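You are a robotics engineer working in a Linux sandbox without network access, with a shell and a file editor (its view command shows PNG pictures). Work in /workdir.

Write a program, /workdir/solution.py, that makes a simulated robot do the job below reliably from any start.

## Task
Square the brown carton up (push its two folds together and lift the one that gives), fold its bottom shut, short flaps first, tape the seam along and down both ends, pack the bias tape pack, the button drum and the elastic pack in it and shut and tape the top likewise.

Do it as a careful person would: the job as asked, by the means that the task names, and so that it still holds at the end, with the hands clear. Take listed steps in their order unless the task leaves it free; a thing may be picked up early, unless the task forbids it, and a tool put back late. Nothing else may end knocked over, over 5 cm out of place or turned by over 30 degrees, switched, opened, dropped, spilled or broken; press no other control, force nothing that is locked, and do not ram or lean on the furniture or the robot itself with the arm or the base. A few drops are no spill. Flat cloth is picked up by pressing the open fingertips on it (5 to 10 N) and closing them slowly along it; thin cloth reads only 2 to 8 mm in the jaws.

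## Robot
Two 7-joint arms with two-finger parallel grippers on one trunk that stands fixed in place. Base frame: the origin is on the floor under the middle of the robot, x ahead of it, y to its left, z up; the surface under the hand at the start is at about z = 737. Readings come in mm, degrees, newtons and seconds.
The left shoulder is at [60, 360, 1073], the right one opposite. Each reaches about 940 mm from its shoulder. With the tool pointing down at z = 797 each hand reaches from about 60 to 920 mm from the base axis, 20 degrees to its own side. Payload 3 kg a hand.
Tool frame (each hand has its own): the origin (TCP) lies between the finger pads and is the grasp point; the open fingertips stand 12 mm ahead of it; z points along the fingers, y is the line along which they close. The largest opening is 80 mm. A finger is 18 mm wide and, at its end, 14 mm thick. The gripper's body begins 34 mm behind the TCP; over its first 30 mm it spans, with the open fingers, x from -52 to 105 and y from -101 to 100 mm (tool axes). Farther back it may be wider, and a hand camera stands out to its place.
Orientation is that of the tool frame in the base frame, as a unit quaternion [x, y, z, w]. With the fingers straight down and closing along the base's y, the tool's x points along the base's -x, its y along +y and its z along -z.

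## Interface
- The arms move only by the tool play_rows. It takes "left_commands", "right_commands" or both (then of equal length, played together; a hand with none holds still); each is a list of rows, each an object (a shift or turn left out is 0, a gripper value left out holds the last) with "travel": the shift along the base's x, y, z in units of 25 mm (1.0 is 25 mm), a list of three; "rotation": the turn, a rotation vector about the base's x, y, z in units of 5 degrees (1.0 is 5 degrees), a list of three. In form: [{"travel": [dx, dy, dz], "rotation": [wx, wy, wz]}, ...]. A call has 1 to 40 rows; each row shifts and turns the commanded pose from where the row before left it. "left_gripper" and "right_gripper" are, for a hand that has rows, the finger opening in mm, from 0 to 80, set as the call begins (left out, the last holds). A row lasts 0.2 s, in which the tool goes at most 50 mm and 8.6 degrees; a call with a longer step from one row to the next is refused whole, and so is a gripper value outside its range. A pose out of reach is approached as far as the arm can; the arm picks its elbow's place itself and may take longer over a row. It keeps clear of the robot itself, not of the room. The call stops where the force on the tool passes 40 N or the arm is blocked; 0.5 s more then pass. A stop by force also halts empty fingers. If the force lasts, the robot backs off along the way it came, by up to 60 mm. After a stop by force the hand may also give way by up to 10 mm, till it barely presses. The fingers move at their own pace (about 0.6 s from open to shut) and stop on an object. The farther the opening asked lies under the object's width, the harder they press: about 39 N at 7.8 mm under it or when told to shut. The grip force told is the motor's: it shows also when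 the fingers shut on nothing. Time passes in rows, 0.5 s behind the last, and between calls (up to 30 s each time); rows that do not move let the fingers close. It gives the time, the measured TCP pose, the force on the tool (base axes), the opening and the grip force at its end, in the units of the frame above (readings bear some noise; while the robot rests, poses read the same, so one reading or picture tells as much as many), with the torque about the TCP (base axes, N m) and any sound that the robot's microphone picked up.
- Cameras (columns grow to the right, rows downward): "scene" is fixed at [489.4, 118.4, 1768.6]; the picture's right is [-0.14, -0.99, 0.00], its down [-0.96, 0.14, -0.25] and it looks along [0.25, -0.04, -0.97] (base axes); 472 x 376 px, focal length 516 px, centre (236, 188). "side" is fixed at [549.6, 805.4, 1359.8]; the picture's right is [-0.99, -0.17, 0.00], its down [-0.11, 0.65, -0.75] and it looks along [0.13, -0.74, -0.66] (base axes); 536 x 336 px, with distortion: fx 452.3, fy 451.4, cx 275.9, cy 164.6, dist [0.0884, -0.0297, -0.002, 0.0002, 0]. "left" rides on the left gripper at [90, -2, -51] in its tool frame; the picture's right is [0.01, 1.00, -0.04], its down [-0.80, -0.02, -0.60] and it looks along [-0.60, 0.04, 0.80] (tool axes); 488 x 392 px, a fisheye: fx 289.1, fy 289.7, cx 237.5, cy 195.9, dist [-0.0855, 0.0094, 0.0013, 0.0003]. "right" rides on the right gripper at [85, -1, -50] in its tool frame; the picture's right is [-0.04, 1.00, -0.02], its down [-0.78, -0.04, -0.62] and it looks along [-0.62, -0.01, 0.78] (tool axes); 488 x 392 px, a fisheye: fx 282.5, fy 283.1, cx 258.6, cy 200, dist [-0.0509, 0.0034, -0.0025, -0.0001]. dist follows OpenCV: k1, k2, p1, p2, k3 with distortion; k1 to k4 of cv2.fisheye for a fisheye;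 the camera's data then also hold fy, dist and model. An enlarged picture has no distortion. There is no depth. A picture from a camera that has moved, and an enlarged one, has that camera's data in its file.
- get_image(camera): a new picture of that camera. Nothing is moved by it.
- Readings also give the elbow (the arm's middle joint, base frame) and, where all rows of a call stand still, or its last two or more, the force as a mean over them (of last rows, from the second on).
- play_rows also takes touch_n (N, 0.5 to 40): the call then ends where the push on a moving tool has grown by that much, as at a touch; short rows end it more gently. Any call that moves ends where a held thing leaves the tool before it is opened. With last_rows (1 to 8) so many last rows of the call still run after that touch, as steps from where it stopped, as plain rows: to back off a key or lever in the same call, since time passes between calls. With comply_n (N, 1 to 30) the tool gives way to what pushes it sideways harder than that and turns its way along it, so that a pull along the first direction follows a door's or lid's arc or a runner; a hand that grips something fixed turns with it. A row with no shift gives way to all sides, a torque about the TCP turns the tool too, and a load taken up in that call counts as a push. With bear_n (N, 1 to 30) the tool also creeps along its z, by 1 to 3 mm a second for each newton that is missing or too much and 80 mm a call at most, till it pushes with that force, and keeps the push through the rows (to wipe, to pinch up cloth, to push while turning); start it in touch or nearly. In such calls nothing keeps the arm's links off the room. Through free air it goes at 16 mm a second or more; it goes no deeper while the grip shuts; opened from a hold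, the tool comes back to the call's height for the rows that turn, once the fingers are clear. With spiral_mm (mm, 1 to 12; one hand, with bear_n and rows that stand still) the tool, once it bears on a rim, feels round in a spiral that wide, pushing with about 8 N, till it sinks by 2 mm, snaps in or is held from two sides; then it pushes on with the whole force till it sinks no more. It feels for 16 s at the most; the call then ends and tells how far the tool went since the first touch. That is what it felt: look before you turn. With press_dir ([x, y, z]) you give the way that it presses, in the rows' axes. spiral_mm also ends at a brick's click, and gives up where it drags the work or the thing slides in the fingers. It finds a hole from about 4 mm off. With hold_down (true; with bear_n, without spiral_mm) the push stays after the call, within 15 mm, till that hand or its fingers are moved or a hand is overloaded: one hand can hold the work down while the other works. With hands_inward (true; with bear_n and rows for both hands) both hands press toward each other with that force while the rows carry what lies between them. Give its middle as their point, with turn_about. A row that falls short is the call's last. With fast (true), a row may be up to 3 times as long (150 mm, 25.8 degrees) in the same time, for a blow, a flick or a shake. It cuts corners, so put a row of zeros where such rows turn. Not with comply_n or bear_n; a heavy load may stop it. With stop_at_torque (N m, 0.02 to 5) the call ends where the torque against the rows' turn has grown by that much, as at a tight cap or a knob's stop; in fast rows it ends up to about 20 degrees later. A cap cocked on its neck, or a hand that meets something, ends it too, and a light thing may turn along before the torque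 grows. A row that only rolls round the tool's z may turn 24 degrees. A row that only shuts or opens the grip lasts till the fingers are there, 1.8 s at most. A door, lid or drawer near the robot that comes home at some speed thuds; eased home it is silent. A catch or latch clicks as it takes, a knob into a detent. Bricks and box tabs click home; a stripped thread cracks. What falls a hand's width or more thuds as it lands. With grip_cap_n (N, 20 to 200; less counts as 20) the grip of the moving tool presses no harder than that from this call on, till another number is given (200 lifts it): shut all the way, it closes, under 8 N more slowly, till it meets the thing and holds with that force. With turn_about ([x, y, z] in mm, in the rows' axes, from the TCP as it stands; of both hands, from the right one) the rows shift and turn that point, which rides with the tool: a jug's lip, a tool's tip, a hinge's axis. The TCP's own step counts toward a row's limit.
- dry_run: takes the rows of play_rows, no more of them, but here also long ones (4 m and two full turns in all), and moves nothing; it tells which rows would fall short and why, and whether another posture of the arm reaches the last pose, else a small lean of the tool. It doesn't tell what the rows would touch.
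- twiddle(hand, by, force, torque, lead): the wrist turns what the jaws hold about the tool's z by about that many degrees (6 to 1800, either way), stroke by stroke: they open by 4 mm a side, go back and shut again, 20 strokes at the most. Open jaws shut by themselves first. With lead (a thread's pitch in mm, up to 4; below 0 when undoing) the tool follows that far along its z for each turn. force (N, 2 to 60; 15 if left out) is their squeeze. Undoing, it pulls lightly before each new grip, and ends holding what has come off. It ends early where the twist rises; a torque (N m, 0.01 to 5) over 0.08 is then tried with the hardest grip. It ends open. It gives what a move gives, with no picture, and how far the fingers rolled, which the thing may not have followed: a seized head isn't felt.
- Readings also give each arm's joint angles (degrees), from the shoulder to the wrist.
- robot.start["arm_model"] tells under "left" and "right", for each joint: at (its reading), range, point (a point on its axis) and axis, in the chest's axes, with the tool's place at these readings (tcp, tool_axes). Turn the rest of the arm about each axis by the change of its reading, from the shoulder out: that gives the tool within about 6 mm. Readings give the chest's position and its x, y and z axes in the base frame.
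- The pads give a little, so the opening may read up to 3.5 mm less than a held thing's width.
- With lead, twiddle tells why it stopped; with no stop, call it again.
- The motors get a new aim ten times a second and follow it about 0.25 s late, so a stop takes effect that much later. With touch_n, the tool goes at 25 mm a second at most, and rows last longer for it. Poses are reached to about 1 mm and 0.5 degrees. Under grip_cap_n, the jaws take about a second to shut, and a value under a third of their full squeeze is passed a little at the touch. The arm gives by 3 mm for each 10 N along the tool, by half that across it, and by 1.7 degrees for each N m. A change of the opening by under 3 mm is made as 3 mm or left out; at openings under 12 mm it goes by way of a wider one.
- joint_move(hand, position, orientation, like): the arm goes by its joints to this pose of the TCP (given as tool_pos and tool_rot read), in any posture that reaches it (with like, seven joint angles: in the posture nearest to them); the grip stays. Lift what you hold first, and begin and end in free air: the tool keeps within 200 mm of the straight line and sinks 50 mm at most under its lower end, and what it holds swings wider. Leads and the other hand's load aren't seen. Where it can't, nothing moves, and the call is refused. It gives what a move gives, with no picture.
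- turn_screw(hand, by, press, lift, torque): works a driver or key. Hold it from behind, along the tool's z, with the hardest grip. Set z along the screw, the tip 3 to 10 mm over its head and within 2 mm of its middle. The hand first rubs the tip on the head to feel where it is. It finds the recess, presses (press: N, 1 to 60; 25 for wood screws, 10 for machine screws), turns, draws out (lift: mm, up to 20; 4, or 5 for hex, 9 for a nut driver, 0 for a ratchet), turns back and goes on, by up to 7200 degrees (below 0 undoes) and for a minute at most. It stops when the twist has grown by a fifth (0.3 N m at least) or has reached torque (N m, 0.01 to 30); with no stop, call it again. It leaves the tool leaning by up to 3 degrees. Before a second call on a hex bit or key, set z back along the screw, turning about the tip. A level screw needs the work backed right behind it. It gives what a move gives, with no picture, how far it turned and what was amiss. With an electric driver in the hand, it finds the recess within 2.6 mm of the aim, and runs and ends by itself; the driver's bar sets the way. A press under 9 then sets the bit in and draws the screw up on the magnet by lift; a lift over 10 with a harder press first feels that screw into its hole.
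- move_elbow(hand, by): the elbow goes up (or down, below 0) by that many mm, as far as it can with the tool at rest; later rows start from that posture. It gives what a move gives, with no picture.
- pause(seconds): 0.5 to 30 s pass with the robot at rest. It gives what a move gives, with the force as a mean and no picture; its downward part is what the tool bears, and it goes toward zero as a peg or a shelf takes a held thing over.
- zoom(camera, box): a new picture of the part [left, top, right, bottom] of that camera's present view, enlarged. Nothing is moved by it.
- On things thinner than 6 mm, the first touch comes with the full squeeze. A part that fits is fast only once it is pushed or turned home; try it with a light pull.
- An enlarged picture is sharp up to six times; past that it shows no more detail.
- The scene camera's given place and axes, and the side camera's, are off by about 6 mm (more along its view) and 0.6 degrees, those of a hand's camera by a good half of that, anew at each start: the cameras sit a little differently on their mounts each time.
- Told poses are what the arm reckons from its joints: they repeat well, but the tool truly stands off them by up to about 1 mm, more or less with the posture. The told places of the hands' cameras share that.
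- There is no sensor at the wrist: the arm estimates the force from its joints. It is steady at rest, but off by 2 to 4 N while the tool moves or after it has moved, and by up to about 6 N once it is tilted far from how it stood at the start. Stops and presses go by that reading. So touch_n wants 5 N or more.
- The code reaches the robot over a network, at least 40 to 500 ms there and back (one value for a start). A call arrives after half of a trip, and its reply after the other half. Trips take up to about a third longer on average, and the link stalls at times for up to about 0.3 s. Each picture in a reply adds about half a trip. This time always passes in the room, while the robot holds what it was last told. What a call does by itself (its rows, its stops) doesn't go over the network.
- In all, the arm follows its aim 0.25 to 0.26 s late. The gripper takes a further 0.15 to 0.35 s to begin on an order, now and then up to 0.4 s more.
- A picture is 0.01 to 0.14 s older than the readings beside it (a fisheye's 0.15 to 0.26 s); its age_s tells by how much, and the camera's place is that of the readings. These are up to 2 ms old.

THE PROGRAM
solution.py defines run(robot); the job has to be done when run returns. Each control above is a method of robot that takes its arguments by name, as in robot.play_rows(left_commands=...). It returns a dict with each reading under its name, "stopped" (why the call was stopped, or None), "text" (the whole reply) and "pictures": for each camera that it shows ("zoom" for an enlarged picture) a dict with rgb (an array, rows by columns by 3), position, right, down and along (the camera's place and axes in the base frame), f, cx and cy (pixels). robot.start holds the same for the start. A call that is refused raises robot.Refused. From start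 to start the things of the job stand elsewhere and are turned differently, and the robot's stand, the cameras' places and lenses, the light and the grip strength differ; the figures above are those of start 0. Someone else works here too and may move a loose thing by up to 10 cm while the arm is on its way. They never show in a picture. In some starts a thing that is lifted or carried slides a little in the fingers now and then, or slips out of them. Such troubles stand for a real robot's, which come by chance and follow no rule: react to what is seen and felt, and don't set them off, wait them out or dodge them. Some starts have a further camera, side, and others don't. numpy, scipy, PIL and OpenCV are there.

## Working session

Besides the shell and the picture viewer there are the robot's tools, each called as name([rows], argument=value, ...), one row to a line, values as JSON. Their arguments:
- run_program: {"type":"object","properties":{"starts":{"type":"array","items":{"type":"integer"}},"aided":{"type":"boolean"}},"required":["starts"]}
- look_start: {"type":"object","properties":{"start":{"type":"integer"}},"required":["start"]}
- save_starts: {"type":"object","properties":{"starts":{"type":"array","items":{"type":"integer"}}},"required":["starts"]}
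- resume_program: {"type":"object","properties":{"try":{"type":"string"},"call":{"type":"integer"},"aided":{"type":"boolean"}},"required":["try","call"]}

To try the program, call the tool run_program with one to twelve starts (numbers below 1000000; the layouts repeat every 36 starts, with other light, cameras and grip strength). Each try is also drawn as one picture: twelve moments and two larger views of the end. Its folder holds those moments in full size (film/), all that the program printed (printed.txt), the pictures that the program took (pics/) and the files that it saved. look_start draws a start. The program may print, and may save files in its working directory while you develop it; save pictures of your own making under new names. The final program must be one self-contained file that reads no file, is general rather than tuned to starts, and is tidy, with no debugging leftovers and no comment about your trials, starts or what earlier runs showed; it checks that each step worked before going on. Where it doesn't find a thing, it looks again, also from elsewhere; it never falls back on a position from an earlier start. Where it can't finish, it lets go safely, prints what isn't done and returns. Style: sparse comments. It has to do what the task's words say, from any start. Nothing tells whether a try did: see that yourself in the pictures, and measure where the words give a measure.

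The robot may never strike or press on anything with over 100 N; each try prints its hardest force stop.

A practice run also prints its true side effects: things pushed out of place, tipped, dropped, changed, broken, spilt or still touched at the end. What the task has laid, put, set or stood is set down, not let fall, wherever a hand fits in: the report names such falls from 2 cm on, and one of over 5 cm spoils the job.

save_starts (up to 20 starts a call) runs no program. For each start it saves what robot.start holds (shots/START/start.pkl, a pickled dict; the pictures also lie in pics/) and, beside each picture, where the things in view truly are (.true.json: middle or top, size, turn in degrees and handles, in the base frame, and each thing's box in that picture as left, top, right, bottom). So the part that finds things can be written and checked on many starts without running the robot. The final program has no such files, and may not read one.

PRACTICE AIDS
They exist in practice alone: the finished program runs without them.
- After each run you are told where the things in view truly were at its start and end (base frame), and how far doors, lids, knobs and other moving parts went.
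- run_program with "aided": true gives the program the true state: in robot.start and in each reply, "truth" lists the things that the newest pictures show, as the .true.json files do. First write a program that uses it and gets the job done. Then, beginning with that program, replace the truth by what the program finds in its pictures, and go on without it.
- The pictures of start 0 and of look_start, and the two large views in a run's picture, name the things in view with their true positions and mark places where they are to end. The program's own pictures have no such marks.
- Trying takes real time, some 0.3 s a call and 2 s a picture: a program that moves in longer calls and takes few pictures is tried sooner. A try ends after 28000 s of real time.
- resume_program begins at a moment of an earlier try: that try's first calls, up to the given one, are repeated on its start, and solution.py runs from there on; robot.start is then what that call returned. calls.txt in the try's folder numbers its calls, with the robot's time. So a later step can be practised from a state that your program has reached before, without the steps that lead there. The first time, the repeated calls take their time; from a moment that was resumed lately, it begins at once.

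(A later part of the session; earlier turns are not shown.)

```bash
cd /workdir && ls && wc -l src/* && cat src/10_math* src/20_view* src/40_rig*
```

```text
__pycache__
build.py
dev.py
ed.py
exp
gaps.py
k2.py
k3.py
k4.py
k5.py
k6.py
k7.py
k8.py
k9.py
kin.py
last.sh
lg.sh
lib.py
m.png
m2.png
mk.sh
mock.py
mont.py
mv.sh
pics
rect.py
runs
shots
solution.py
src
start0
t1.py
vt
   99 src/10_math.py
   89 src/20_view.py
  121 src/30_find.py
   93 src/35_carton.py
  130 src/40_rig.py
  246 src/50_job.py
  135 src/55_fold.py
   89 src/60_tape.py
   86 src/65_pack.py
   11 src/90_run.py
 1099 total
"""Erect a flat carton, tape its bottom, pack three things in it and tape its top."""
import itertools

import cv2
import numpy as np
from scipy import ndimage, optimize
from scipy.spatial.transform import Rotation

HANDS = ('left', 'right')
X, Y, Z = np.eye(3)


class Failed(Exception):
    """A step did not work."""


class Slipped(Failed):
    """What a hand held has left it."""


def vec(*a):
    return np.array(a, float)


def norm(v):
    return float(np.linalg.norm(v))


def unit(v):
    v = np.asarray(v, float)
    return v / (np.linalg.norm(v, axis=-1, keepdims=True) + 1e-12)


def cos(deg):
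    return np.cos(np.radians(deg))


def sin(deg):
    return np.sin(np.radians(deg))


def wrap(deg, period=360):
    return (deg + period / 2) % period - period / 2


def rot(axis, deg):
    x, y, z = unit(axis)
    k = np.array([[0, -z, y], [z, 0, -x], [-y, x, 0]])
    return np.eye(3) + sin(deg) * k + (1 - cos(deg)) * k @ k


def rotvec(m):
    return np.degrees(Rotation.from_matrix(m).as_rotvec())


def aim(z, x):
    """Tool orientation with the fingers along z and the camera's side toward x."""
    z = unit(z)
    x = unit(x - z * (x @ z))
    return np.column_stack([x, np.cross(z, x), z])


def down(yaw):
    return rot(Z, yaw) @ aim(-Z, -X)


def ramp(a, lo, hi):
    return np.clip((a - lo) / (hi - lo), 0, 1)


def block(xs, ys, zs):
    return np.array(list(itertools.product(xs, ys, zs)), float)


def disc(x, y, radius, zs, n=20):
    return np.array([(x + radius * cos(a), y + radius * sin(a), z) for a in np.arange(n) * 360 / n for z in zs])


class Frame:
    """A place and a turn about the vertical; u and v are its level axes."""

    def __init__(self, x, y, yaw, z):
        self.origin, self.yaw, self.axes = vec(x, y, z), float(yaw), rot(Z, yaw)
        self.u, self.v = self.axes[:, 0], self.axes[:, 1]
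        self.state = vec(x, y, yaw, z)

    def __call__(self, u, v, w):
        return self.place(vec(u, v, w))

    def at(self, z):
        return Frame(*self.state[:3], z)

    def place(self, points):
        return points @ self.axes.T + self.origin

    def local(self, points):
        return (points - self.origin) @ self.axes


class View:
    """One picture with its camera's geometry and its colours freed of the camera's cast."""

    def __init__(self, pic, tone=None):
        self.pic = pic
        self.eye = vec(*pic['position'])
        self.axes = np.array([pic[k] for k in ('right', 'down', 'along')], float)
        rgb = cv2.GaussianBlur(np.asarray(pic['rgb'], np.float32), (0, 0), 0.7) + 8
        hue = np.log(rgb[..., :2] / rgb[..., 1:])
        self.tone = tone or self.find_tone(rgb, hue)
        white, gain = self.tone
        a, b = np.moveaxis((hue - white) * gain, -1, 0)
        light = rgb.mean(2)
        self.maps = {
            'light': np.minimum(light / light.mean(), 1.2),
            'dark': ramp(light / light.mean(), 0.75, 0.3),
            'table': ramp(-a, 0.04, 0.12) * ramp(b, 0.0, 0.06),
            'card': ramp(a, -0.16, 0.06) * ramp(b, 0.12, 0.24) * ramp(a, 0.5, 0.35),
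            'red': ramp(a - 0.6 * np.abs(b - 0.1), 0.1, 0.4),
            'teal': ramp(-a - 1.5 * np.abs(b + 0.03), -0.02, 0.2),
            'purple': ramp(a - 1.5 * b, 0.05, 0.35) * ramp(-b, -0.03, 0.06) * ramp(a, -0.05, 0.03),
            'orange': ramp(a, 0.11, 0.3) * ramp(b, 0.15, 0.35),
        }
        for kind in ('teal', 'purple', 'orange'):
            self.maps[kind] = cv2.morphologyEx(self.maps[kind], cv2.MORPH_CLOSE, np.ones((7, 7)))

    @staticmethod
    def find_tone(rgb, hue):
        def mode(values, guess, radius):
            for k in (2.5, 1.5, 1, 1):
                near = values[np.linalg.norm(values - guess, axis=1) < radius * k]
                guess = np.median(near, 0) if len(near) > 50 else guess
            return guess

        low = rgb.min(2)
        white = mode(hue[(low > np.percentile(low, 90)) & (rgb.max(2) < 258)], vec(0, 0.03), 0.07)
        green = mode(hue.reshape(-1, 2) - white, vec(-0.24, 0.2), 0.09)
        return white, np.clip(0.27 / norm(green), 0.75, 1.3)

    def pixels(self, points):
        c = self.pic
        x, y, z = np.moveaxis((points - self.eye) @ self.axes.T, -1, 0)
        r = np.hypot(x, y) + 1e-9
        k = list(c.get('dist', ())) + [0] * 5
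        if c.get('model') == 'fisheye':
            t = np.minimum(np.arctan2(r, z), 1.6)
            bent = t * (1 + k[0] * t**2 + k[1] * t**4 + k[2] * t**6 + k[3] * t**8)
        else:
            t = np.minimum(r / np.maximum(z, 1e-6), 1.2)
            bent = t * (1 + k[0] * t**2 + k[1] * t**4)
        return c['cx'] + c['f'] * bent * x / r, c['cy'] + c.get('fy', c['f']) * bent * y / r

    def read(self, kind, points):
        """A colour map's values where these points show; nan outside the picture."""
        col, row = self.pixels(points)
        return ndimage.map_coordinates(self.maps[kind], [row - 0.5, col - 0.5], order=1, cval=np.nan)

    def outline(self, corners):
        """The ends of the edges that bound a convex solid in this picture."""
        rays = corners - self.eye
        basis = aim(rays.mean(0), self.axes[0])
        seen = rays @ basis
        hull = cv2.convexHull((1000 * seen[:, :2] / np.maximum(seen[:, 2:], 1)).astype(np.float32), returnPoints=False)
        return corners[hull[:, 0]], corners[np.roll(hull[:, 0], -1)]

    def contrast(self, kind, a, b, width):
        """How much more of a colour lies just inside these edges than just outside."""
        if not len(a):
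            return 0.0
        n = max(2, 72 // len(a))
        on = a[:, None] + (b - a)[:, None] * ((np.arange(n) + 0.5) / n)[:, None]
        span = np.cross(unit(b - self.eye), unit(a - self.eye))
        out = unit(span)[:, None, None] * (width * vec(0.2, 0.5, 1))[:, None]
        inner, outer = self.read(kind, np.array([on[:, :, None] - out, on[:, :, None] + out]))
        return float(np.average(np.nan_to_num(inner - outer).mean((1, 2)), weights=np.linalg.norm(span, axis=1) + 1e-9))


def climb(score, start, scales, widths):
    """Maximise score(state, width), coarse to fine; entries with a scale of zero stay."""
    state = vec(*start)
    moves = np.array([m for m in np.diag(vec(*scales)) if m.any()])
    simplex = np.vstack([np.zeros(len(moves)), 0.5 * np.eye(len(moves))])
    for width in widths:
        best = optimize.minimize(lambda x: -score(state + width * x @ moves, width), simplex[0], method='Nelder-Mead',
                                 options={'initial_simplex': simplex, 'xatol': 0.04, 'fatol': 1, 'maxfev': 300})
        state = state + width * best.x @ moves
    return state, -best.fun


class Arm:
    """The kinematics of one arm."""

    def __init__(self, model, chest):
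        self.at, self.axes, self.points = vec(*model['at']), unit(model['axis']), np.array(model['point']) + chest
        self.tcp, self.turn = vec(*model['tcp']) + chest, np.array(model['tool_axes']).T
        self.low, self.high = np.array(model['range']).T
        self.shoulder = self.points[0]

    def forward(self, joints):
        turn, shift, axes, points = np.eye(3), np.zeros(3), [], []
        for axis, point, angle in zip(self.axes, self.points, joints - self.at):
            axes.append(turn @ axis)
            points.append(turn @ point + shift)
            turn = turn @ rot(axis, angle)
            shift = points[-1] - turn @ point
        return turn @ self.tcp + shift, turn @ self.turn, np.array(axes), np.array(points)

    def posture(self, pose, roll=-45):
        """Joint angles with the elbow up that give a pose, and their least distance from the joints' ends."""
        joints = vec(10, 20, 0, 110, 0, 60, roll)
        for _ in range(60):
            pos, turn, axes, points = self.forward(joints)
            error = np.r_[(pose[0] - pos) / 300, np.radians(rotvec(pose[1] @ turn.T))]
            jacobian = np.vstack([np.cross(axes, pos - points).T / 300, axes.T])
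            inverse = jacobian.T @ np.linalg.inv(jacobian @ jacobian.T + 1e-4 * np.eye(6))
            upright = -0.5 * np.radians(joints[2]) * np.eye(7)[2]
            step = np.degrees(inverse @ (error - jacobian @ upright) + upright)
            joints = joints + step * min(1, 15 / (abs(step).max() + 1e-9))
            joints[:6] = np.clip(joints, self.low, self.high)[:6]
            if abs(step).max() < 0.1:
                break
        middle = (self.low[6] + self.high[6]) / 2
        joints[6] = middle + wrap(joints[6] - middle)
        margin = min(*(joints - self.low), *(self.high - joints), joints[3] - 30)
        return joints, margin if norm(error) < 0.01 else -300 * norm(error)


class Rig:
    """Both arms and the cameras. A pose is a pair of a position and an orientation matrix."""

    def __init__(self, robot):
        self.robot, self.now, self.heard, self.settled = robot, robot.start, '', True
        self.arms = {h: Arm(robot.start['arm_model'][h], vec(*robot.start['chest position'])) for h in HANDS}
        self.aims = {h: self.pose(h) for h in HANDS}
        self.tones, self.shifts = {}, {}

    def pose(self, hand):
        return vec(*self.now[hand + '_tool_pos']), Rotation.from_quat(self.now[hand + '_tool_rot']).as_matrix()

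    def force(self, hand):
        return vec(*self.now[hand + '_wrist_force'])

    def width(self, hand):
        return self.now[hand + '_grip_width']

    def go(self, left=(), right=(), step=45, turn=8, still=0, opening=None, **options):
        """Lead the hands through their poses in step; tells whether a touch that was asked for ended it."""
        paths = {h: path for h, path in zip(HANDS, (left, right)) if path}
        rows = {h: [] for h in paths}
        for i in range(max(map(len, paths.values()))):
            goals = {h: path[min(i, len(path) - 1)] for h, path in paths.items()}
            moves = {h: (p - self.aims[h][0], rotvec(r @ self.aims[h][1].T)) for h, (p, r) in goals.items()}
            n = int(max(max(norm(a) / step, norm(b) / turn) for a, b in moves.values())) + 1
            for h, (a, b) in moves.items():
                rows[h] += [{'travel': (a / n / 25).tolist(), 'rotation': (b / n / 5).tolist()}] * n
            self.aims.update(goals)
        rows = {h: r + [{'travel': [0, 0, 0]}] * still for h, r in rows.items()}
        grips = {} if opening is None else {h + '_gripper': float(w) for h, w in zip(paths, np.clip(opening, (0, 0), 80))}
        for i in range(0, max(map(len, rows.values())), 40):
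            self.now = self.robot.play_rows(**{h + '_commands': r[i:i + 40] for h, r in rows.items()}, **grips, **options)
            self.heard += ' '.join(line for line in self.now['text'].split('\n') if 'heard' in line)
            self.settled, grips = still > 1, {}
            if self.now['stopped']:
                self.aims = {h: self.pose(h) for h in HANDS}
                if 'left the tool' in self.now['text']:
                    raise Slipped(self.now['stopped'])
                if 'touch_n' in options:
                    return True
                raise Failed(self.now['stopped'])
        if 'out of reach' in self.now['text'] and any(norm(self.pose(h)[0] - self.aims[h][0]) > 6 for h in paths):
            self.aims.update({h: self.pose(h) for h in paths})
            raise Failed('a pose is out of reach')
        return False

    def move(self, hand, *poses, **options):
        return self.go(**{hand: poses}, **options)

    def both(self, *pairs, **options):
        return self.go(*zip(*pairs), **options)

    def nudge(self, hand, shift, **options):
        return self.move(hand, shifted(self.aims[hand], shift), **options)

    def grip(self, hand, opening, **options):
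        self.move(hand, self.aims[hand], opening=opening, still=5, **options)
        return self.width(hand)

    def swing(self, hand, pose):
        """Go through free air by the joints, which also unwinds the wrist and raises the elbow."""
        joints, _ = self.arms[hand].posture(pose)
        self.now = self.robot.joint_move(hand=hand, position=pose[0].tolist(), like=joints.tolist(),
                                         orientation=Rotation.from_matrix(pose[1]).as_quat().tolist())
        self.aims[hand], self.settled = self.pose(hand), False
        if self.now['stopped']:
            raise Failed(self.now['stopped'])

    def look(self, camera):
        if not self.settled:
            self.now, self.settled = self.robot.pause(seconds=0.5), True
        view = View(self.robot.get_image(camera=camera)['pictures'][camera], self.tones.get(camera))
        self.tones[camera] = view.tone
        if camera in self.shifts:
            view.eye += self.pose(camera)[1] @ self.shifts[camera]
        return view


def shifted(pose, shift):
    return pose[0] + shift, pose[1]


def touching(point, normal, turn, opening=0, side=None):
    """The pose in which the fingertips, or only the one toward side, meet a plane at this point."""
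    spans = (-opening / 2 - 13.5, opening / 2 + 13.5) if side is None else np.sign(turn[:, 1] @ side) * (opening / 2 + vec(0, 13.5))
    tips = block((-9, 9), spans, [12]) @ turn.T
    gaps = tips @ normal - (tips @ normal).min()
    lead = np.average(tips - np.outer(gaps, normal), 0, np.exp(-gaps))
    return point - lead, turn
```

```bash
cd /workdir && cat src/50_job* src/55_fold*
```

```text
TIP = 12.4
RIM_UPSIDE_DOWN, RIM_UPRIGHT = 173, 99.5
PACK_LEAN = 8
PLACES = {'bias tape pack': (-27, 8), 'button drum': (39, 8), 'elastic pack': (-24, 38)}


class Job:
    """The carton's frame has u along its seam, to the right or away, and its origin level with the upper flaps' creases."""

    def __init__(self, robot):
        self.rig = Rig(robot)
        self.table, self.flat, self.opened, self.box, self.gun = 740.0, None, 0, None, None
        self.hold, self.goods = None, {}
        self.bench, self.lay_at, self.fold_at, self.tape_at = None, None, None, None

    def steps(self):
        return [
            ('find the carton and the tape gun', self.survey),
            ('slide the carton into reach', self.slide),
            ('square the carton up', self.square),
            ('stand it upside down', self.stand_up),
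            ('fold the short bottom flaps', lambda: self.fold_short_flaps(0)),
            ('fold the long bottom flaps', self.fold_long_flaps),
            ('tape the bottom', self.tape),
            ('turn the carton over', self.turn_over),
            ('open it wide', self.open_wide),
            *((f'pack the {name}', lambda name=name: self.pack(name)) for name in GOODS),
            ('fold the short top flaps', lambda: self.fold_short_flaps(-66)),
            ('fold the long top flaps', self.fold_long_flaps),
            ('tape the top', self.tape),
        ]

    def retry(self, action, times=3):
        for _ in range(times - 1):
            try:
                return action()
            except Failed as trouble:
                print('Trying again:', trouble)
                self.lift_hands()
        return action()

    def lift_hands(self, height=300, hands=HANDS):
        rig = self.rig
        rig.go(**{h: [shifted(rig.aims[h], Z * max(self.table + height - rig.aims[h][0][2], 0))] for h in hands}, step=25)

    def within_reach(self, hand, point, reach=750):
        out = (point - self.rig.arms[hand].shoulder) * (1, 1, 0)
        return point - unit(out) * max(norm(out) - reach, 0)

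    def travel(self, pair):
        """Bring both hands to these poses, by the joints where they have far to turn."""
        rig = self.rig
        if all(norm(rotvec(pose[1] @ rig.aims[h][1].T)) < 95 and abs(rig.now[h + '_joint angles'][2]) < 35 for h, pose in zip(HANDS, pair)):
            rig.both(pair)
        else:
            for hand, pose in zip(HANDS, pair):
                rig.swing(hand, pose)

    def watch(self, middle, half, height, yaw=0):
        """Look at a place from its left and from its right."""
        at = Frame(*middle[:2], yaw, self.table)
        self.travel([(self.within_reach(h, at(0, s * half, height)), down(yaw - s * 90)) for h, s in zip(HANDS, (1, -1))])
        return [self.rig.look(h) for h in HANDS]

    def overview(self, n=0):
        x, y, yaw = ((430, 0, 25), (480, 110, 40), (480, -110, 10))[n % 3]
        self.travel([(vec(x, y + 520, 1120), down(-yaw)), (vec(x, y - 330, 1120), down(yaw))])
        return [self.rig.look(camera) for camera in ('left', 'right', 'scene')]

    def survey(self):
        rig = self.rig
        shots = {h: [(View(rig.now['pictures'][h]), *rig.pose(h), rig.width(h))] for h in HANDS}
        for hand, view in zip(HANDS, self.overview()):
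            rig.shifts[hand] = camera_shift(shots[hand] + [(view, *rig.pose(hand), rig.width(hand))])
        self.map_bench()

    def map_bench(self):
        for n in range(3):
            views = self.overview(n)
            self.flat = find_flat(views, self.table)
            self.table = self.flat.origin[2] if self.flat and not self.bench else self.table
            self.gun = find_gun(views[:1], self.table) or find_gun(views[2:], self.table)
            if self.flat and self.gun:
                break
        else:
            raise Failed('the tape gun is not in sight' if self.flat else 'the carton is not in sight')
        by_hands, by_scene = fit_flat(views[:2], self.flat), fit_flat(views[2:], self.flat)
        if by_hands and by_scene:
            self.flat = by_hands
            views[2].eye += by_hands.origin - by_scene.origin
        self.bench = bench = Bench(views, self.flat, self.gun)
        self.tape_at = bench.spot(np.vstack([patch(-130, 222, -110, 110), patch(-110, 110, -160, 260)]), Frame(560, 110, 10, self.table),
                                  range(530, 571, 10), range(20, 211, 10), [10], 130)
        lane = self.tape_at.origin[1]
        self.fold_at = bench.spot(np.vstack([patch(-135, 135, -90, 135), patch(-235, 235, 20, 70)]), Frame(470, lane, -90, self.table),
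                                  range(400, 521, 10), np.arange(-40, 41, 10) + lane, [-90], 100)
        self.lay_at = bench.spot(np.vstack([patch(-215, 215, -130, 130), patch(-345, 345, -30, 30), patch(-280, -215, -105, 105)]),
                                 Frame(490, 60, -90, self.table), range(380, 541, 15), range(-60, 181, 15), (-96, -90, -84), 100)

    def see_flat(self):
        for _ in range(4):
            if self.opened < 10:
                found = fit_flat(self.watch(self.flat.origin, 170, 170), self.flat)
            else:
                found, self.opened = fit_tube(self.watch(self.flat(-60, 0, 0), 230, 280), self.flat)
            if found is None:
                self.map_bench()
                continue
            moved, self.flat = norm(found.origin - self.flat.origin), found
            if moved < 30:
                return
        raise Failed('the flat carton is not in sight')

    def feel(self, hand, depth):
        """Lower a hand until its fingertips touch; gives the height of what they touch."""
        if not self.rig.nudge(hand, -depth * Z, step=2, touch_n=7):
            raise Failed('the fingers met nothing')
        return self.rig.pose(hand)[0][2] - TIP

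    def slide(self, within=20):
        for _ in range(7):
            self.see_flat()
            if self.opened > 40 or norm((self.flat.origin - self.lay_at.origin)[:2]) + abs(wrap(self.flat.yaw - self.lay_at.yaw)) * 2 < within:
                return
            route = self.bench.route(self.flat, self.lay_at)
            whole = abs(route[-1].yaw - self.flat.yaw)
            share = whole / np.ceil(whole / 62 + 1e-6)
            self.drag([self.flat] + [f for f in route if abs(f.yaw - self.flat.yaw) < share + 1])
        raise Failed('the carton does not slide')

    def drag(self, frames):
        """Slide the flat carton through these frames under a fingertip of each hand."""
        rig = self.rig
        spots = block(range(-160, 161, 20), range(-105, 106, 35), [0])
        tracks = np.array([f.place(spots) for f in frames])
        strain = [np.maximum(np.linalg.norm((tracks - rig.arms[h].shoulder)[..., :2], axis=2).max(0) - 755, 0)
                  + np.maximum(25 - self.bench.inset(tracks).min(0), 0) for h in HANDS]
        apart = (tracks[:, :, None, 1] - tracks[:, None, :, 1]).min(0)
        cost = (20 * (strain[0][:, None] + strain[1] + np.maximum(225 - apart, 0))
                + np.linalg.norm(spots[:, None] + spots, axis=2) + np.linalg.norm(spots[:, None] - spots, axis=2) / 2)
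        pair = spots[list(np.unravel_index(cost.argmin(), cost.shape))]
        middle = (frames[0].yaw + frames[-1].yaw) / 2

        def poses(frame, heights):
            return [(vec(*frame.place(p)[:2], z), down(frame.yaw - middle - s * 90)) for p, z, s in zip(pair, heights, (1, -1))]

        rig.both(poses(frames[0], [self.table + 110] * 2), poses(frames[0], [self.table + 38] * 2), opening=0, step=25, still=1)
        tops = vec(*(self.feel(h, 36) for h in HANDS))
        self.table = tops.mean() - 10.5
        rig.both(poses(frames[0], tops + TIP - 3.5), step=2)
        self.flat = frames[-1].at(self.table)
        try:
            rig.both(*(poses(f, tops + TIP - 3.5) for f in frames[1:]), step=18, turn=5)
        except Failed as trouble:
            print('Sliding stopped:', trouble)
        self.lift_hands(110)

    def square(self):
        for _ in range(4):
            try:
                self.open_tube()
            except Failed as trouble:
                print('Squaring stopped:', trouble)
                self.rig.nudge('right', self.flat.u * 70 + Z * 10, step=10)
            self.lift_hands(260)
            self.opened = 75
            self.slide(within=35)
            if self.opened > 60:
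                return
        raise Failed('the carton does not stay open')

    def open_tube(self):
        """Push the folds together, lift the one that gives, then bend the creases past square so that they stay."""
        rig, flat = self.rig, self.flat
        stop, lever = down(flat.yaw), down(flat.yaw + 180)
        rig.both(*(((flat(-207, 0, w), stop), (flat(207, 0, w), lever)) for w in (110, 30)), opening=40, step=25, still=1)
        level = self.feel('left', 28)
        if abs(level - self.table) > 5.5:
            raise Failed('a finger came down on the carton')
        self.table = level
        self.flat = flat = flat.at(level)

        def arc(angle):
            return flat(44 + 150 * cos(angle), 0, 10 + 150 * sin(angle)), lever

        def fork(angle, press=0, out=0, back=0):
            lean, opening = 45 + 0.4 * max(angle - 60, 0), 28 + 0.35 * max(angle - 55, 0)
            lower = 8 + 150 * sin(angle) - press - opening * cos(lean)
            under = (4 + 150 * sin(angle) - 4 * cos(angle) - lower) * cos(max(angle, lean)) / sin(max(angle, lean))
            axis, across = (flat.u * cos(a) + Z * sin(a) for a in (lean, lean + 90))
            tips = flat(32 + 150 * cos(angle) + 4 * sin(angle) - under + out, 0, lower) + opening / 2 * across
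            return (tips + (12 + back) * axis, aim(-axis, -flat.v)), opening

        def bend(*stages):
            for pose, opening in stages:
                try:
                    rig.move('right', pose, opening=opening, step=9)
                except Slipped:
                    rig.move('right', pose, step=9)

        rig.both(((flat(-207, 0, 13.5), stop), (flat(207, 0, 14), lever)), step=5)
        rig.both(((flat(-197, 0, 13.5), stop), (flat(197, 0, 14), lever)), ((flat(-186, 0, 13.5), stop), (flat(186, 0, 17.5), lever)), step=3)
        if (rig.force('right') - rig.force('left')) @ flat.u < 18:
            raise Failed('the folds are not between the fingers')
        rig.move('right', *((flat(184 - w * w / 300, 0, 17.5 + w), lever) for w in (4, 12, 20, 30, 40)), step=3)
        rig.move('left', (flat(-193, 0, 13.5), stop))
        rig.move('right', arc(20), arc(30), arc(45), step=8)
        rig.move('left', (flat(-194, 0, 15.5), rot(flat.v, -3) @ stop), (flat(-200, 0, 17), rot(flat.v, -25) @ stop), turn=2.5)
        rig.move('right', *map(arc, (60, 75, 60, 45, 35, 25)), shifted(arc(25), flat.u * 30), step=10)
        rig.move('right', (flat(230, 0, 160), lever), fork(21, -50, 12, 60)[0], opening=28)
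        rig.move('right', fork(21, 0, 12, 30)[0], step=25)
        bend(fork(21, 0, 12), fork(21), fork(38), fork(55))
        rig.move('left', (flat(-199, 0, 21), rot(flat.v, -30) @ stop))
        bend(fork(70, 3), fork(82, 5))
        rig.move('left', *(shifted(rig.aims['left'], flat.u * u + Z * w) for u, w in ((-15, 10), (-20, 70), (-70, 210))), step=25)
        bend(fork(92, 5), fork(105, 5), fork(118, 4), fork(132, 3), fork(118, -3), fork(100, -8, 5), fork(75, -30, 20))

    def see_box(self, guess, lane):
        """Find the standing carton near a guess; gives how far it is out of square."""
        for half, height, spread in ((235, 300, 24), (300, 380, 120)):
            found, skew = fit_box(self.watch(guess.origin, half, height, lane), guess, self.table, spread)
            if found:
                self.box = found
                return skew
        raise Failed('the carton is not where it was set')

    def stand_up(self):
        rig, flat = self.rig, self.flat
        middle, goal = flat(-75 + 116 * cos(self.opened) / sin(self.opened), 0, 120), self.fold_at.at(self.table)

        def clamp(point, gap, roll, u):
            return [(point + s * u * (124 + gap), aim(-s * u, rot(-u, roll - 12) @ Z)) for s in (-1, 1)]

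        self.travel(clamp(middle + Z * 160, 70, 0, flat.u))
        rig.both(clamp(middle + Z * 70, 30, 0, flat.u), clamp(middle, 20, 0, flat.u), opening=40, step=25)
        self.squeeze(clamp(middle, -3, 0, flat.u))
        rig.both(clamp(middle + Z * 90, -3, 0, flat.u), *(clamp(goal(0, 44, w), -3, 90, goal.u) for w in (210, 140)), step=15)
        rig.both(clamp(goal(0, 44, 126), -3, 90, goal.u), step=3)
        rig.both(clamp(goal(0, 44, 127), 25, 90, goal.u), step=8)
        rig.both(clamp(goal(0, 44, 200), 30, 70, goal.u), clamp(goal(0, 44, 320), 100, 0, goal.u))
        self.see_box(goal.at(self.table + RIM_UPSIDE_DOWN), 0)

    def squeeze(self, pair):
        self.rig.both(pair, step=4)
        if (self.rig.force('left') - self.rig.force('right')) @ unit(pair[0][0] - pair[1][0]) < 10:
            raise Failed('the carton is not between the hands')
    def flap(self, side, along, angle, radius, off=0):
        """A point off the outer face of a flap that is turned inward by this angle, and that face's normal."""
        box = self.box
        out = {'left': -box.u, 'right': box.u, 'near': -box.v, 'far': box.v}[side]
        crease = box(0, along, 0) + 112 * out if side in HANDS else box(along, 0, 4) + 77 * out
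        normal = out * cos(angle) + Z * sin(angle)
        return crease + (Z * cos(angle) - out * sin(angle)) * radius + normal * (2 + off), normal

    def raised(self, pose, height=300):
        return vec(*pose[0][:2], max(pose[0][2], self.table + height)), pose[1]

    def pinch(self, hand):
        if not 1.5 < self.rig.grip(hand, 0, grip_cap_n=200) < 7:
            self.rig.grip(hand, 40)
            raise Failed('the fingers missed the flap')

    def fold_short_flaps(self, far_angle):
        """Fold each short flap against the other hand, and tip the far long flap over them so that they stay down."""
        rig, box = self.rig, self.box
        level, steep = aim(box.u * cos(12) - Z * sin(12), Z), aim(-Z, -box.v)

        def left(angle, radius, off=0):
            return self.flap('left', -38, angle, radius, off)[0] - level @ vec(-9, 0, 12), level

        def right(angle, radius, off=0):
            return self.flap('right', -38, angle, radius, off)[0] + box.u * 33.5 + Z * TIP, steep

        def end(angle, along=-93, off=0):
            point, normal = self.flap('far', along, angle, 58, off - 2)
            return point, rot(normal, 10) @ aim(box.u, np.cross(box.u, normal))

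        def far(angle, off=0):
            return touching(*self.flap('far', 20, angle, 44 / sin(angle), off), steep, 80)

        self.travel([self.raised(left(0, 0, 90), 320), self.raised(right(0, 0, 90), 320)])
        rig.both((left(0, 0, 40), right(0, 62, 40)), (left(0, 0, 10), right(0, 62, 12)), opening=(0, 40), step=25)
        rig.both(*((left(0, 0, 3), right(*p)) for p in ((0, 62), (15, 60), (30, 58), (45, 58), (60, 60), (75, 62), (90, 62, -5))), step=8)
        rig.move('left', left(0, 10, 14), left(0, 62, 14), step=20)
        rig.move('left', *(left(*p) for p in ((0, 62), (15, 59), (30, 56), (45, 50), (60, 42), (75, 36), (90, 33, -10))), step=8)
        rig.move('right', (box(80, -38, 19), steep), (box(35, -38, 20), steep), step=8)
        rig.grip('right', 80)
        rig.move('right', (box(0, -38, 22), steep), (box(0, -38, 12.5), steep), step=8)
        if rig.force('right')[2] > 20:
            raise Failed('the short flaps do not go down')
        rig.move('left', (box(-100, -38, 30), level), (box(-170, -38, 45), level), step=15)
        rig.move('left', end(far_angle, -160), opening=64)
        rig.move('left', end(far_angle), step=12)
        self.pinch('left')
        rig.move('left', *map(end, np.linspace(far_angle, 60, 10)[1:]), turn=6)
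        rig.move('right', (box(0, -38, 72), steep), (box(20, 42, 72), steep), far(60, 2), step=18)
        rig.move('left', end(60, off=7), opening=22, still=3)
        rig.move('left', end(60, -160, 7), step=15)
        rig.move('right', far(75), far(90), far(90, -7), step=6, still=2)
        rig.go([self.raised(end(0, -260))], [far(60), (box(20, 42, 125), steep)])
        self.take_near_flap()

    def take_near_flap(self):
        turn = aim(-Z, self.box.u)
        self.rig.move('right', (self.box(78, -77, 120), turn), opening=44)
        self.rig.move('right', (self.box(78, -77, 66), turn), step=10)
        self.pinch('right')

    def tow(self, goal):
        """Slide the carton to another place by the flap that the right hand holds."""
        start, end = self.box.state, goal.at(self.box.origin[2]).state
        end[2] = start[2] + wrap(end[2] - start[2])
        frames = [Frame(*s) for s in np.linspace(start, end, 9)[1:]]
        self.rig.move('right', *((f(78, -77, 66), aim(-Z, f.u)) for f in frames), turn=6.5)
        if self.rig.width('right') < 1.5:
            raise Slipped('the flap slipped from the fingers')
        self.box = frames[-1]

    def fold_long_flaps(self):
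        """Turn the carton lengthwise and shut it; the right hand stays on the seam."""
        self.tow(self.tape_at)
        rig, box = self.rig, self.box
        aslant = unit(box.u - box.v)

        def far(radius, off):
            return touching(*self.flap('far', -42, 90, radius, off), aim(-box.v * sin(35) - Z * cos(35), -box.u))

        def near(angle, off=0):
            turn = aim(-aslant * sin(30) - Z * cos(30), aslant)
            return touching(*self.flap('near', 17, angle, 58 - angle / 9, off), turn, 80, -box.v)

        rig.swing('left', self.raised(far(-130, 0)))
        rig.move('left', far(10, 100), far(28, 78), opening=0)
        rig.move('left', far(45, -7), step=4)
        rig.grip('right', 80)
        rig.move('right', near(0, 15))
        rig.move('right', *map(near, range(0, 81, 20)), near(90, -9), step=8)
        if rig.pose('right')[0][2] > near(90, 6)[0][2]:
            raise Failed('the long flaps do not lie flat')
        rig.nudge('left', 40 * (box.v + Z), step=15)

    def turn_over(self):
        """Tip the carton over twice between both hands, end over end."""
        self.see_box(self.box, self.box.yaw)
        rig, foot = self.rig, self.box.at(self.table)

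        def clamp(u, w, roll, gap=-6, pitch=0):
            turns = [rot(foot.u, s * pitch) @ aim(-s * foot.v, rot(foot.v, roll) @ Z) for s in (1, -1)]
            return [touching(foot(u, s * (79 + gap), w), s * foot.v, turn, 50) for s, turn in zip((1, -1), turns)]

        self.travel(clamp(-45, 300, -35, 110))
        rig.both(clamp(-45, 210, -35, 25), clamp(-45, 135, -35, 18), opening=50, step=30)
        self.squeeze(clamp(-45, 135, -35))
        rig.both(clamp(-45, 222, -35), clamp(25, 222, 55), clamp(25, 172, 55), step=18)
        rig.both(clamp(25, 158, 55), step=3)
        rig.both(clamp(25, 159, 55, 20), step=8)
        rig.both(clamp(-20, 159, -17, 20), clamp(-20, 159, -90, 20))
        self.squeeze(clamp(-20, 159, -90))
        rig.both(clamp(-20, 198, -90), clamp(45, 198, 0), clamp(45, 150, 0), clamp(45, 104, 0, pitch=6), step=18)
        rig.both(clamp(45, 87, 0, pitch=6), step=3)
        rig.both(clamp(45, 89, 0, 15, 6), step=8)
        rig.both(clamp(45, 200, 0, 30, 6), clamp(0, 300, 0, 110, 6))
        self.see_box(foot.at(self.table + RIM_UPRIGHT), foot.yaw)

    def open_wide(self):
        """Bend the far flap outward to let the hand's camera by, and turn the carton crosswise for packing."""
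        rig, box = self.rig, self.box

        def inside(angle, off=0, radius=58):
            point, normal = self.flap('far', -25, -angle, radius, -4 - off)
            return touching(point, -normal, aim(-box.v * sin(10) - Z * cos(10), box.v))

        rig.move('right', self.raised((box(78, -77, 0), aim(-Z, box.u)), 260))
        self.take_near_flap()
        rig.move('left', inside(0, 10, 150), inside(0, 10, 95), opening=60)
        rig.move('left', inside(0, 10), *map(inside, (20, 45, 70, 90, 110, 130, 110, 90, 70)), inside(60, 10, 100), step=9)
        rig.move('left', self.raised((self.fold_at(-235, 0, 0), down(-90))))
        self.tow(self.fold_at)
        rig.grip('right', 40)
        self.lift_hands()
        self.see_box(self.box, 0)
```

```bash
cd /workdir && cat src/60_tape* src/65_pack* src/90_run*; cat build.py
```

```text
    def gun_grasp(self):
        """The pose on the gun's handle, leaning where the reach or a neighbour asks for it."""
        gun = self.gun
        cant = 7 if self.bench.room(gun.place(patch(-20, 0, 85, 105))).min() < 6 else 0
        return gun(0, 0, 33), rot(gun.u, cant) @ rot(gun.v, -18) @ down(gun.yaw)

    def fetch_gun(self):
        rig = self.rig
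        for n in range(6):
            pose = self.gun_grasp()
            rig.move('left', self.raised(rig.aims['left'], 160), shifted(pose, Z * 130), opening=56)
            found = find_gun([rig.look('left')], self.table)
            if found is None:
                rig.move('left', (self.within_reach('left', self.gun(-150, 60 * (-1)**n, 360)), down(0)))
                self.gun = find_gun([rig.look('left')], self.table) or find_gun([rig.look('scene')], self.table) or self.gun
                continue
            moved, self.gun = norm(found.origin - self.gun.origin), found
            if moved > 20:
                continue
            pose = self.gun_grasp()
            rig.move('left', shifted(pose, Z * 45), step=25)
            if rig.move('left', pose, step=5, touch_n=12):
                continue
            rig.grip('left', 30)
            rig.nudge('left', self.gun.u * 18, step=4)
            if 17 < rig.grip('left', 0, grip_cap_n=200) < 27:
                self.hold = vec(12, 0, 33), rot(Y, -18) @ down(0)
                rig.nudge('left', Z * 150, step=20)
                return
            rig.grip('left', 56)
        raise Failed('the tape gun could not be picked up')

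    def return_gun(self):
        rig, pose = self.rig, shifted(self.gun_grasp(), self.gun.u * 12)
        rig.move('left', shifted(pose, Z * 150), step=35)
        rig.move('left', shifted(pose, Z * 25), step=20)
        rig.move('left', shifted(pose, -Z * 4), step=3, touch_n=9)
        rig.grip('left', 56)
        self.hold = None
        rig.nudge('left', Z * 130, step=25)

    def roller(self, u, w, steep, v=0, splay=0, twist=0):
        """The left hand's pose that puts the gun's roller at this place, with the gun pointing down so steeply."""
        ahead = -self.box.u * cos(steep) - Z * sin(steep)
        gun = rot(Z, twist) @ rot(self.box.u, splay) @ np.column_stack([ahead, np.cross(self.box.v, ahead), self.box.v])
        return self.box(u, v, w) + gun @ (self.hold[0] - GUN_ROLLER), gun @ self.hold[1]

    def roll(self, *places, **options):
        self.rig.move('left', *(self.roller(*p) for p in places), **options)

    def tape(self):
        rig, roll = self.rig, self.roll
        rig.move('left', self.raised(shifted(rig.aims['left'], self.box.v * 120), 280))
        rig.swing('left', (self.box.at(self.table)(0, 215, 240), down(self.box.yaw - 90)))
        self.box = fit_box([rig.look('left')], self.box, self.table)[0] or self.box
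        box = self.box
        rig.move('left', (box.at(self.table)(90, 300, 350), down(box.yaw)))
        self.fetch_gun()
        level = -20, max(self.table + 230 - box.origin[2], 115), 90, 430, 90
        roll(level, step=25, turn=6)
        self.hold = vec(12, 0, 33), rot(Y, -17) @ down(0)
        roll((-20, -55, 90, 225), step=25, turn=6)
        roll((-20, -55, 90, 109), step=10)
        roll((-20, -55, 90, 125), (-60, 45, 90, 125), (-160, 45, 85), (-150, -14, 82), (-142, -48, 82), step=20)
        rig.heard = ''
        roll((-112, -48, 82), step=31, still=2)
        roll((-113, -2, 82), (-124, 4, 85), (-122, 28, 90), (-107, 28, 94), step=6, still=2)
        free = rig.force('left')[2]
        for w in range(16, 0, -3):
            roll((-107, w, 94), step=4, still=2)
            if rig.force('left')[2] > free + 7:
                break
        rise = rig.pose('left')[0][2] - rig.aims['left'][0][2]
        print('top', w, rise, rig.force('left')[2] - free)
        self.hold = self.hold[0] - X * (w + rise - 16.5), self.hold[1]
        roll((-50, 12, 94), step=6)
        beside = touching(box(30, -56, 6), Z, aim(box.v * sin(35) - Z * cos(35), -box.v))
        rig.nudge('right', Z * 25, step=15)
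        rig.move('right', shifted(beside, Z * 18))
        rig.move('right', shifted(beside, -Z * 9), step=5)
        roll((40, 12, 94), (108, 12, 90), (110, 17, 80), (112, 19, 40), (133, 19, 37), (135, -4, 37), step=8, turn=5)
        roll((114, -5, 37), (114, -50, 37), step=6, still=2)
        roll((145, -58, 45), (185, -58, 65), (230, -58, 85), step=8, turn=5)
        print('heard', rig.heard.count('rip'), rig.heard.count('snap'))
        rig.nudge('right', Z * 30, step=15)
        rig.move('right', self.raised(shifted(rig.aims['right'], -box.v * 150)))
        roll((200, 50, 90), (-20, 50, 90, 225), level, step=30, turn=6)
        self.return_gun()
        self.lift_hands()
    def see_goods(self, name, views, near=None):
        spot = spot_goods(views, name, self.table, near)
        found = None if spot is None else fit_goods(views[-1:], name, spot)
        if found:
            self.goods[name] = found
        return found

    def goods_grasp(self, name):
        """The best pose that the right arm can take on one of the goods, its opening and its lean."""
        (foot, size), shape = self.goods[name], GOODS[name][1]
        length, width, height = np.ptp(shape, axis=0) * size
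        others = np.vstack([f.place(patch(*np.sort(GOODS[n][1], 0)[[0, -1], :2].T.ravel()) * (k if len(GOODS[n][1]) == 8 else 0.85))
                            for n, (f, k) in self.goods.items() if n != name] + [-1000 * X])
        opening, away = min(width + 20, 80), unit((foot.origin - self.tape_at.origin) * Y)
        yaws = [(a + b, b) for a in (0, 180) for b in (0, -12, 12, -24, 24)] if length > width + 5 else [(a, 0) for a in range(0, 360, 15)]
        choices = []
        for (yaw, twist), lean, cant in itertools.product(yaws, (PACK_LEAN, 20, 33), (0, -8, 8)):
            at = Frame(*foot.origin[:2], foot.yaw + yaw, foot.origin[2])
            point = foot(cos(yaw - twist) * (length - width) * 0.72 * (twist == 0), 0, height + 1 - lean / 8)
            turn = rot(at.u, cant) @ aim(at.u * sin(lean) - Z * cos(lean), at.u)
            near = abs((others - point) @ at.axes)
            tight = np.clip(np.minimum(20 - near[:, 0], opening / 2 + 20 - near[:, 1]), 0, 15).max()
            low = abs(at.v @ away) * (8 - cant * np.sign(at.v @ away))
            cost = 8 * tight + 3 * low + abs(cant) + 2 * abs(twist) + 8 * (lean - PACK_LEAN) - 6 * at.u[0]
            choices.append((cost, (point, turn), min(opening + abs(twist) / 2, 80), lean))
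        for _, pose, opening, lean in sorted(choices, key=lambda c: c[0]):
            if self.rig.arms['right'].posture(pose)[1] > 9:
                return pose, opening, lean
        raise Failed(f'the {name} is out of reach')

    def veer(self, pose, **options):
        """Take the right hand, pointing down, to a pose the way round that its wrist allows."""
        (a, start), (b, end) = self.rig.aims['right'], pose
        first, last = (70 + wrap(np.degrees(np.arctan2(-r[1, 0], -r[0, 0])) - 70) for r in (start, end))
        halfway = [((a + b) / 2, down((first + last) / 2))] if abs(last - first) > 120 else []
        self.rig.move('right', *halfway, pose, **options)

    def pick(self, name):
        """Grip one of the goods and lift it; gives the hand's lean and where the hand is on it."""
        rig = self.rig
        for _ in range(4):
            before = self.goods[name][0].origin
            pose, opening, _ = self.goods_grasp(name)
            self.veer(self.raised(pose, 240), opening=opening)
            rig.move('right', shifted(pose, Z * 105))
            if not self.see_goods(name, [rig.look('right')], before):
                raise Failed(f'the {name} is no longer there')
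            fine, opening, lean = self.goods_grasp(name)
            if norm(self.goods[name][0].origin - before) < 20:
                break
        self.veer(shifted(fine, Z * 90), opening=opening)
        rig.move('right', shifted(fine, Z * 32), step=20, still=1)
        if rig.move('right', fine, step=4, touch_n=9) and rig.pose('right')[0][2] > fine[0][2] + 4:
            raise Failed(f'the hand met something above the {name}')
        (foot, size), at = self.goods[name], rig.pose('right')[0]
        if abs(rig.grip('right', 0, grip_cap_n=20) + 1.5 - np.ptp(GOODS[name][1][:, 1]) * size) > 8:
            rig.grip('right', opening)
            raise Failed(f'the fingers missed the {name}')
        rig.move('right', self.raised(rig.aims['right'], 250), step=25)
        return lean, norm((at - foot.origin)[:2]), at[2] - foot.origin[2]

    def set_down(self, pose, above):
        """Lower what the right hand holds from this far above a pose until it stands, and let go."""
        rig = self.rig
        self.veer(self.raised(pose, 250), step=35)
        if rig.width('right') < 15:
            raise Slipped('the hand is empty')
        rig.move('right', shifted(pose, Z * above), step=25, still=1)
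        rig.move('right', shifted(pose, -Z * 3), step=5, touch_n=8)
        if rig.pose('right')[0][2] > pose[0][2] + 17:
            raise Failed('the hand met something on its way down')
        rig.grip('right', rig.width('right') + 14)
        rig.move('right', self.raised(rig.aims['right'], 230), step=20)

    def pack(self, name):
        rig = self.rig
        self.veer((vec(430, -250, self.table + 350), down(25)))
        views = [rig.look('right')]
        self.goods = {}
        for other in list(GOODS)[list(GOODS).index(name):]:
            self.see_goods(other, views)
        lean, ahead, height = self.pick(name)
        v, floor = PLACES[name]
        box = self.box.at(self.table)
        self.set_down((box(0, max(v + ahead, -6), floor + height), aim(box.v * sin(lean) - Z * cos(lean), box.v)), 185 - floor)
        self.see_box(self.box, 0)
def run(robot):
    job = Job(robot)
    steps = job.steps()
    for i, (_, step) in enumerate(steps):
        try:
            step()
        except (Failed, robot.Refused) as trouble:
            print(f'Stopped: {trouble}. Not done: ' + '; '.join(name for name, _ in steps[i:]))
            job.let_go()
            return
    print('The carton is packed and taped.')
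#!/usr/bin/env python3
"""build.py final | build.py dev [last] [run_dir step] [extra.py]"""
import sys,glob,py_compile,os,time
src='\n\n\n'.join(open(f).read().strip('\n') for f in sorted(glob.glob('/workdir/src/*.py')))+'\n'
src=src.replace('\n\n\n    def ','\n\n    def ')
a=sys.argv[1:]
if a[0]=='dev':
    ex=[x for x in a if x.endswith('.py')]; a=[x for x in a if x not in ex]
    last=int(a[1]) if len(a)>1 else 99; res=''
    if len(a)>2:
        f=glob.glob(f'/workdir/runs/{a[2]}*/state_{a[3]}_*.txt')[0]; res=open(f).read(); print('resume',f)
    src+=f"\nLAST={last}\nSPLIT={os.environ.get('SPLIT','').split()!r}\nLETGO={os.environ.get('LETGO',0)}\nRESUME={res!r}\nTRACE={os.environ.get('TRACE','fit_flat fit_tube fit_box find_gun fit_goods fit_gun_in_hand see_tape').split()!r}\n"+open('/workdir/dev.py').read()+''.join(open(x).read() for x in ex)
open('/workdir/solution.py','w').write(src); py_compile.compile('/workdir/solution.py',doraise=True); print(time.ctime())
```

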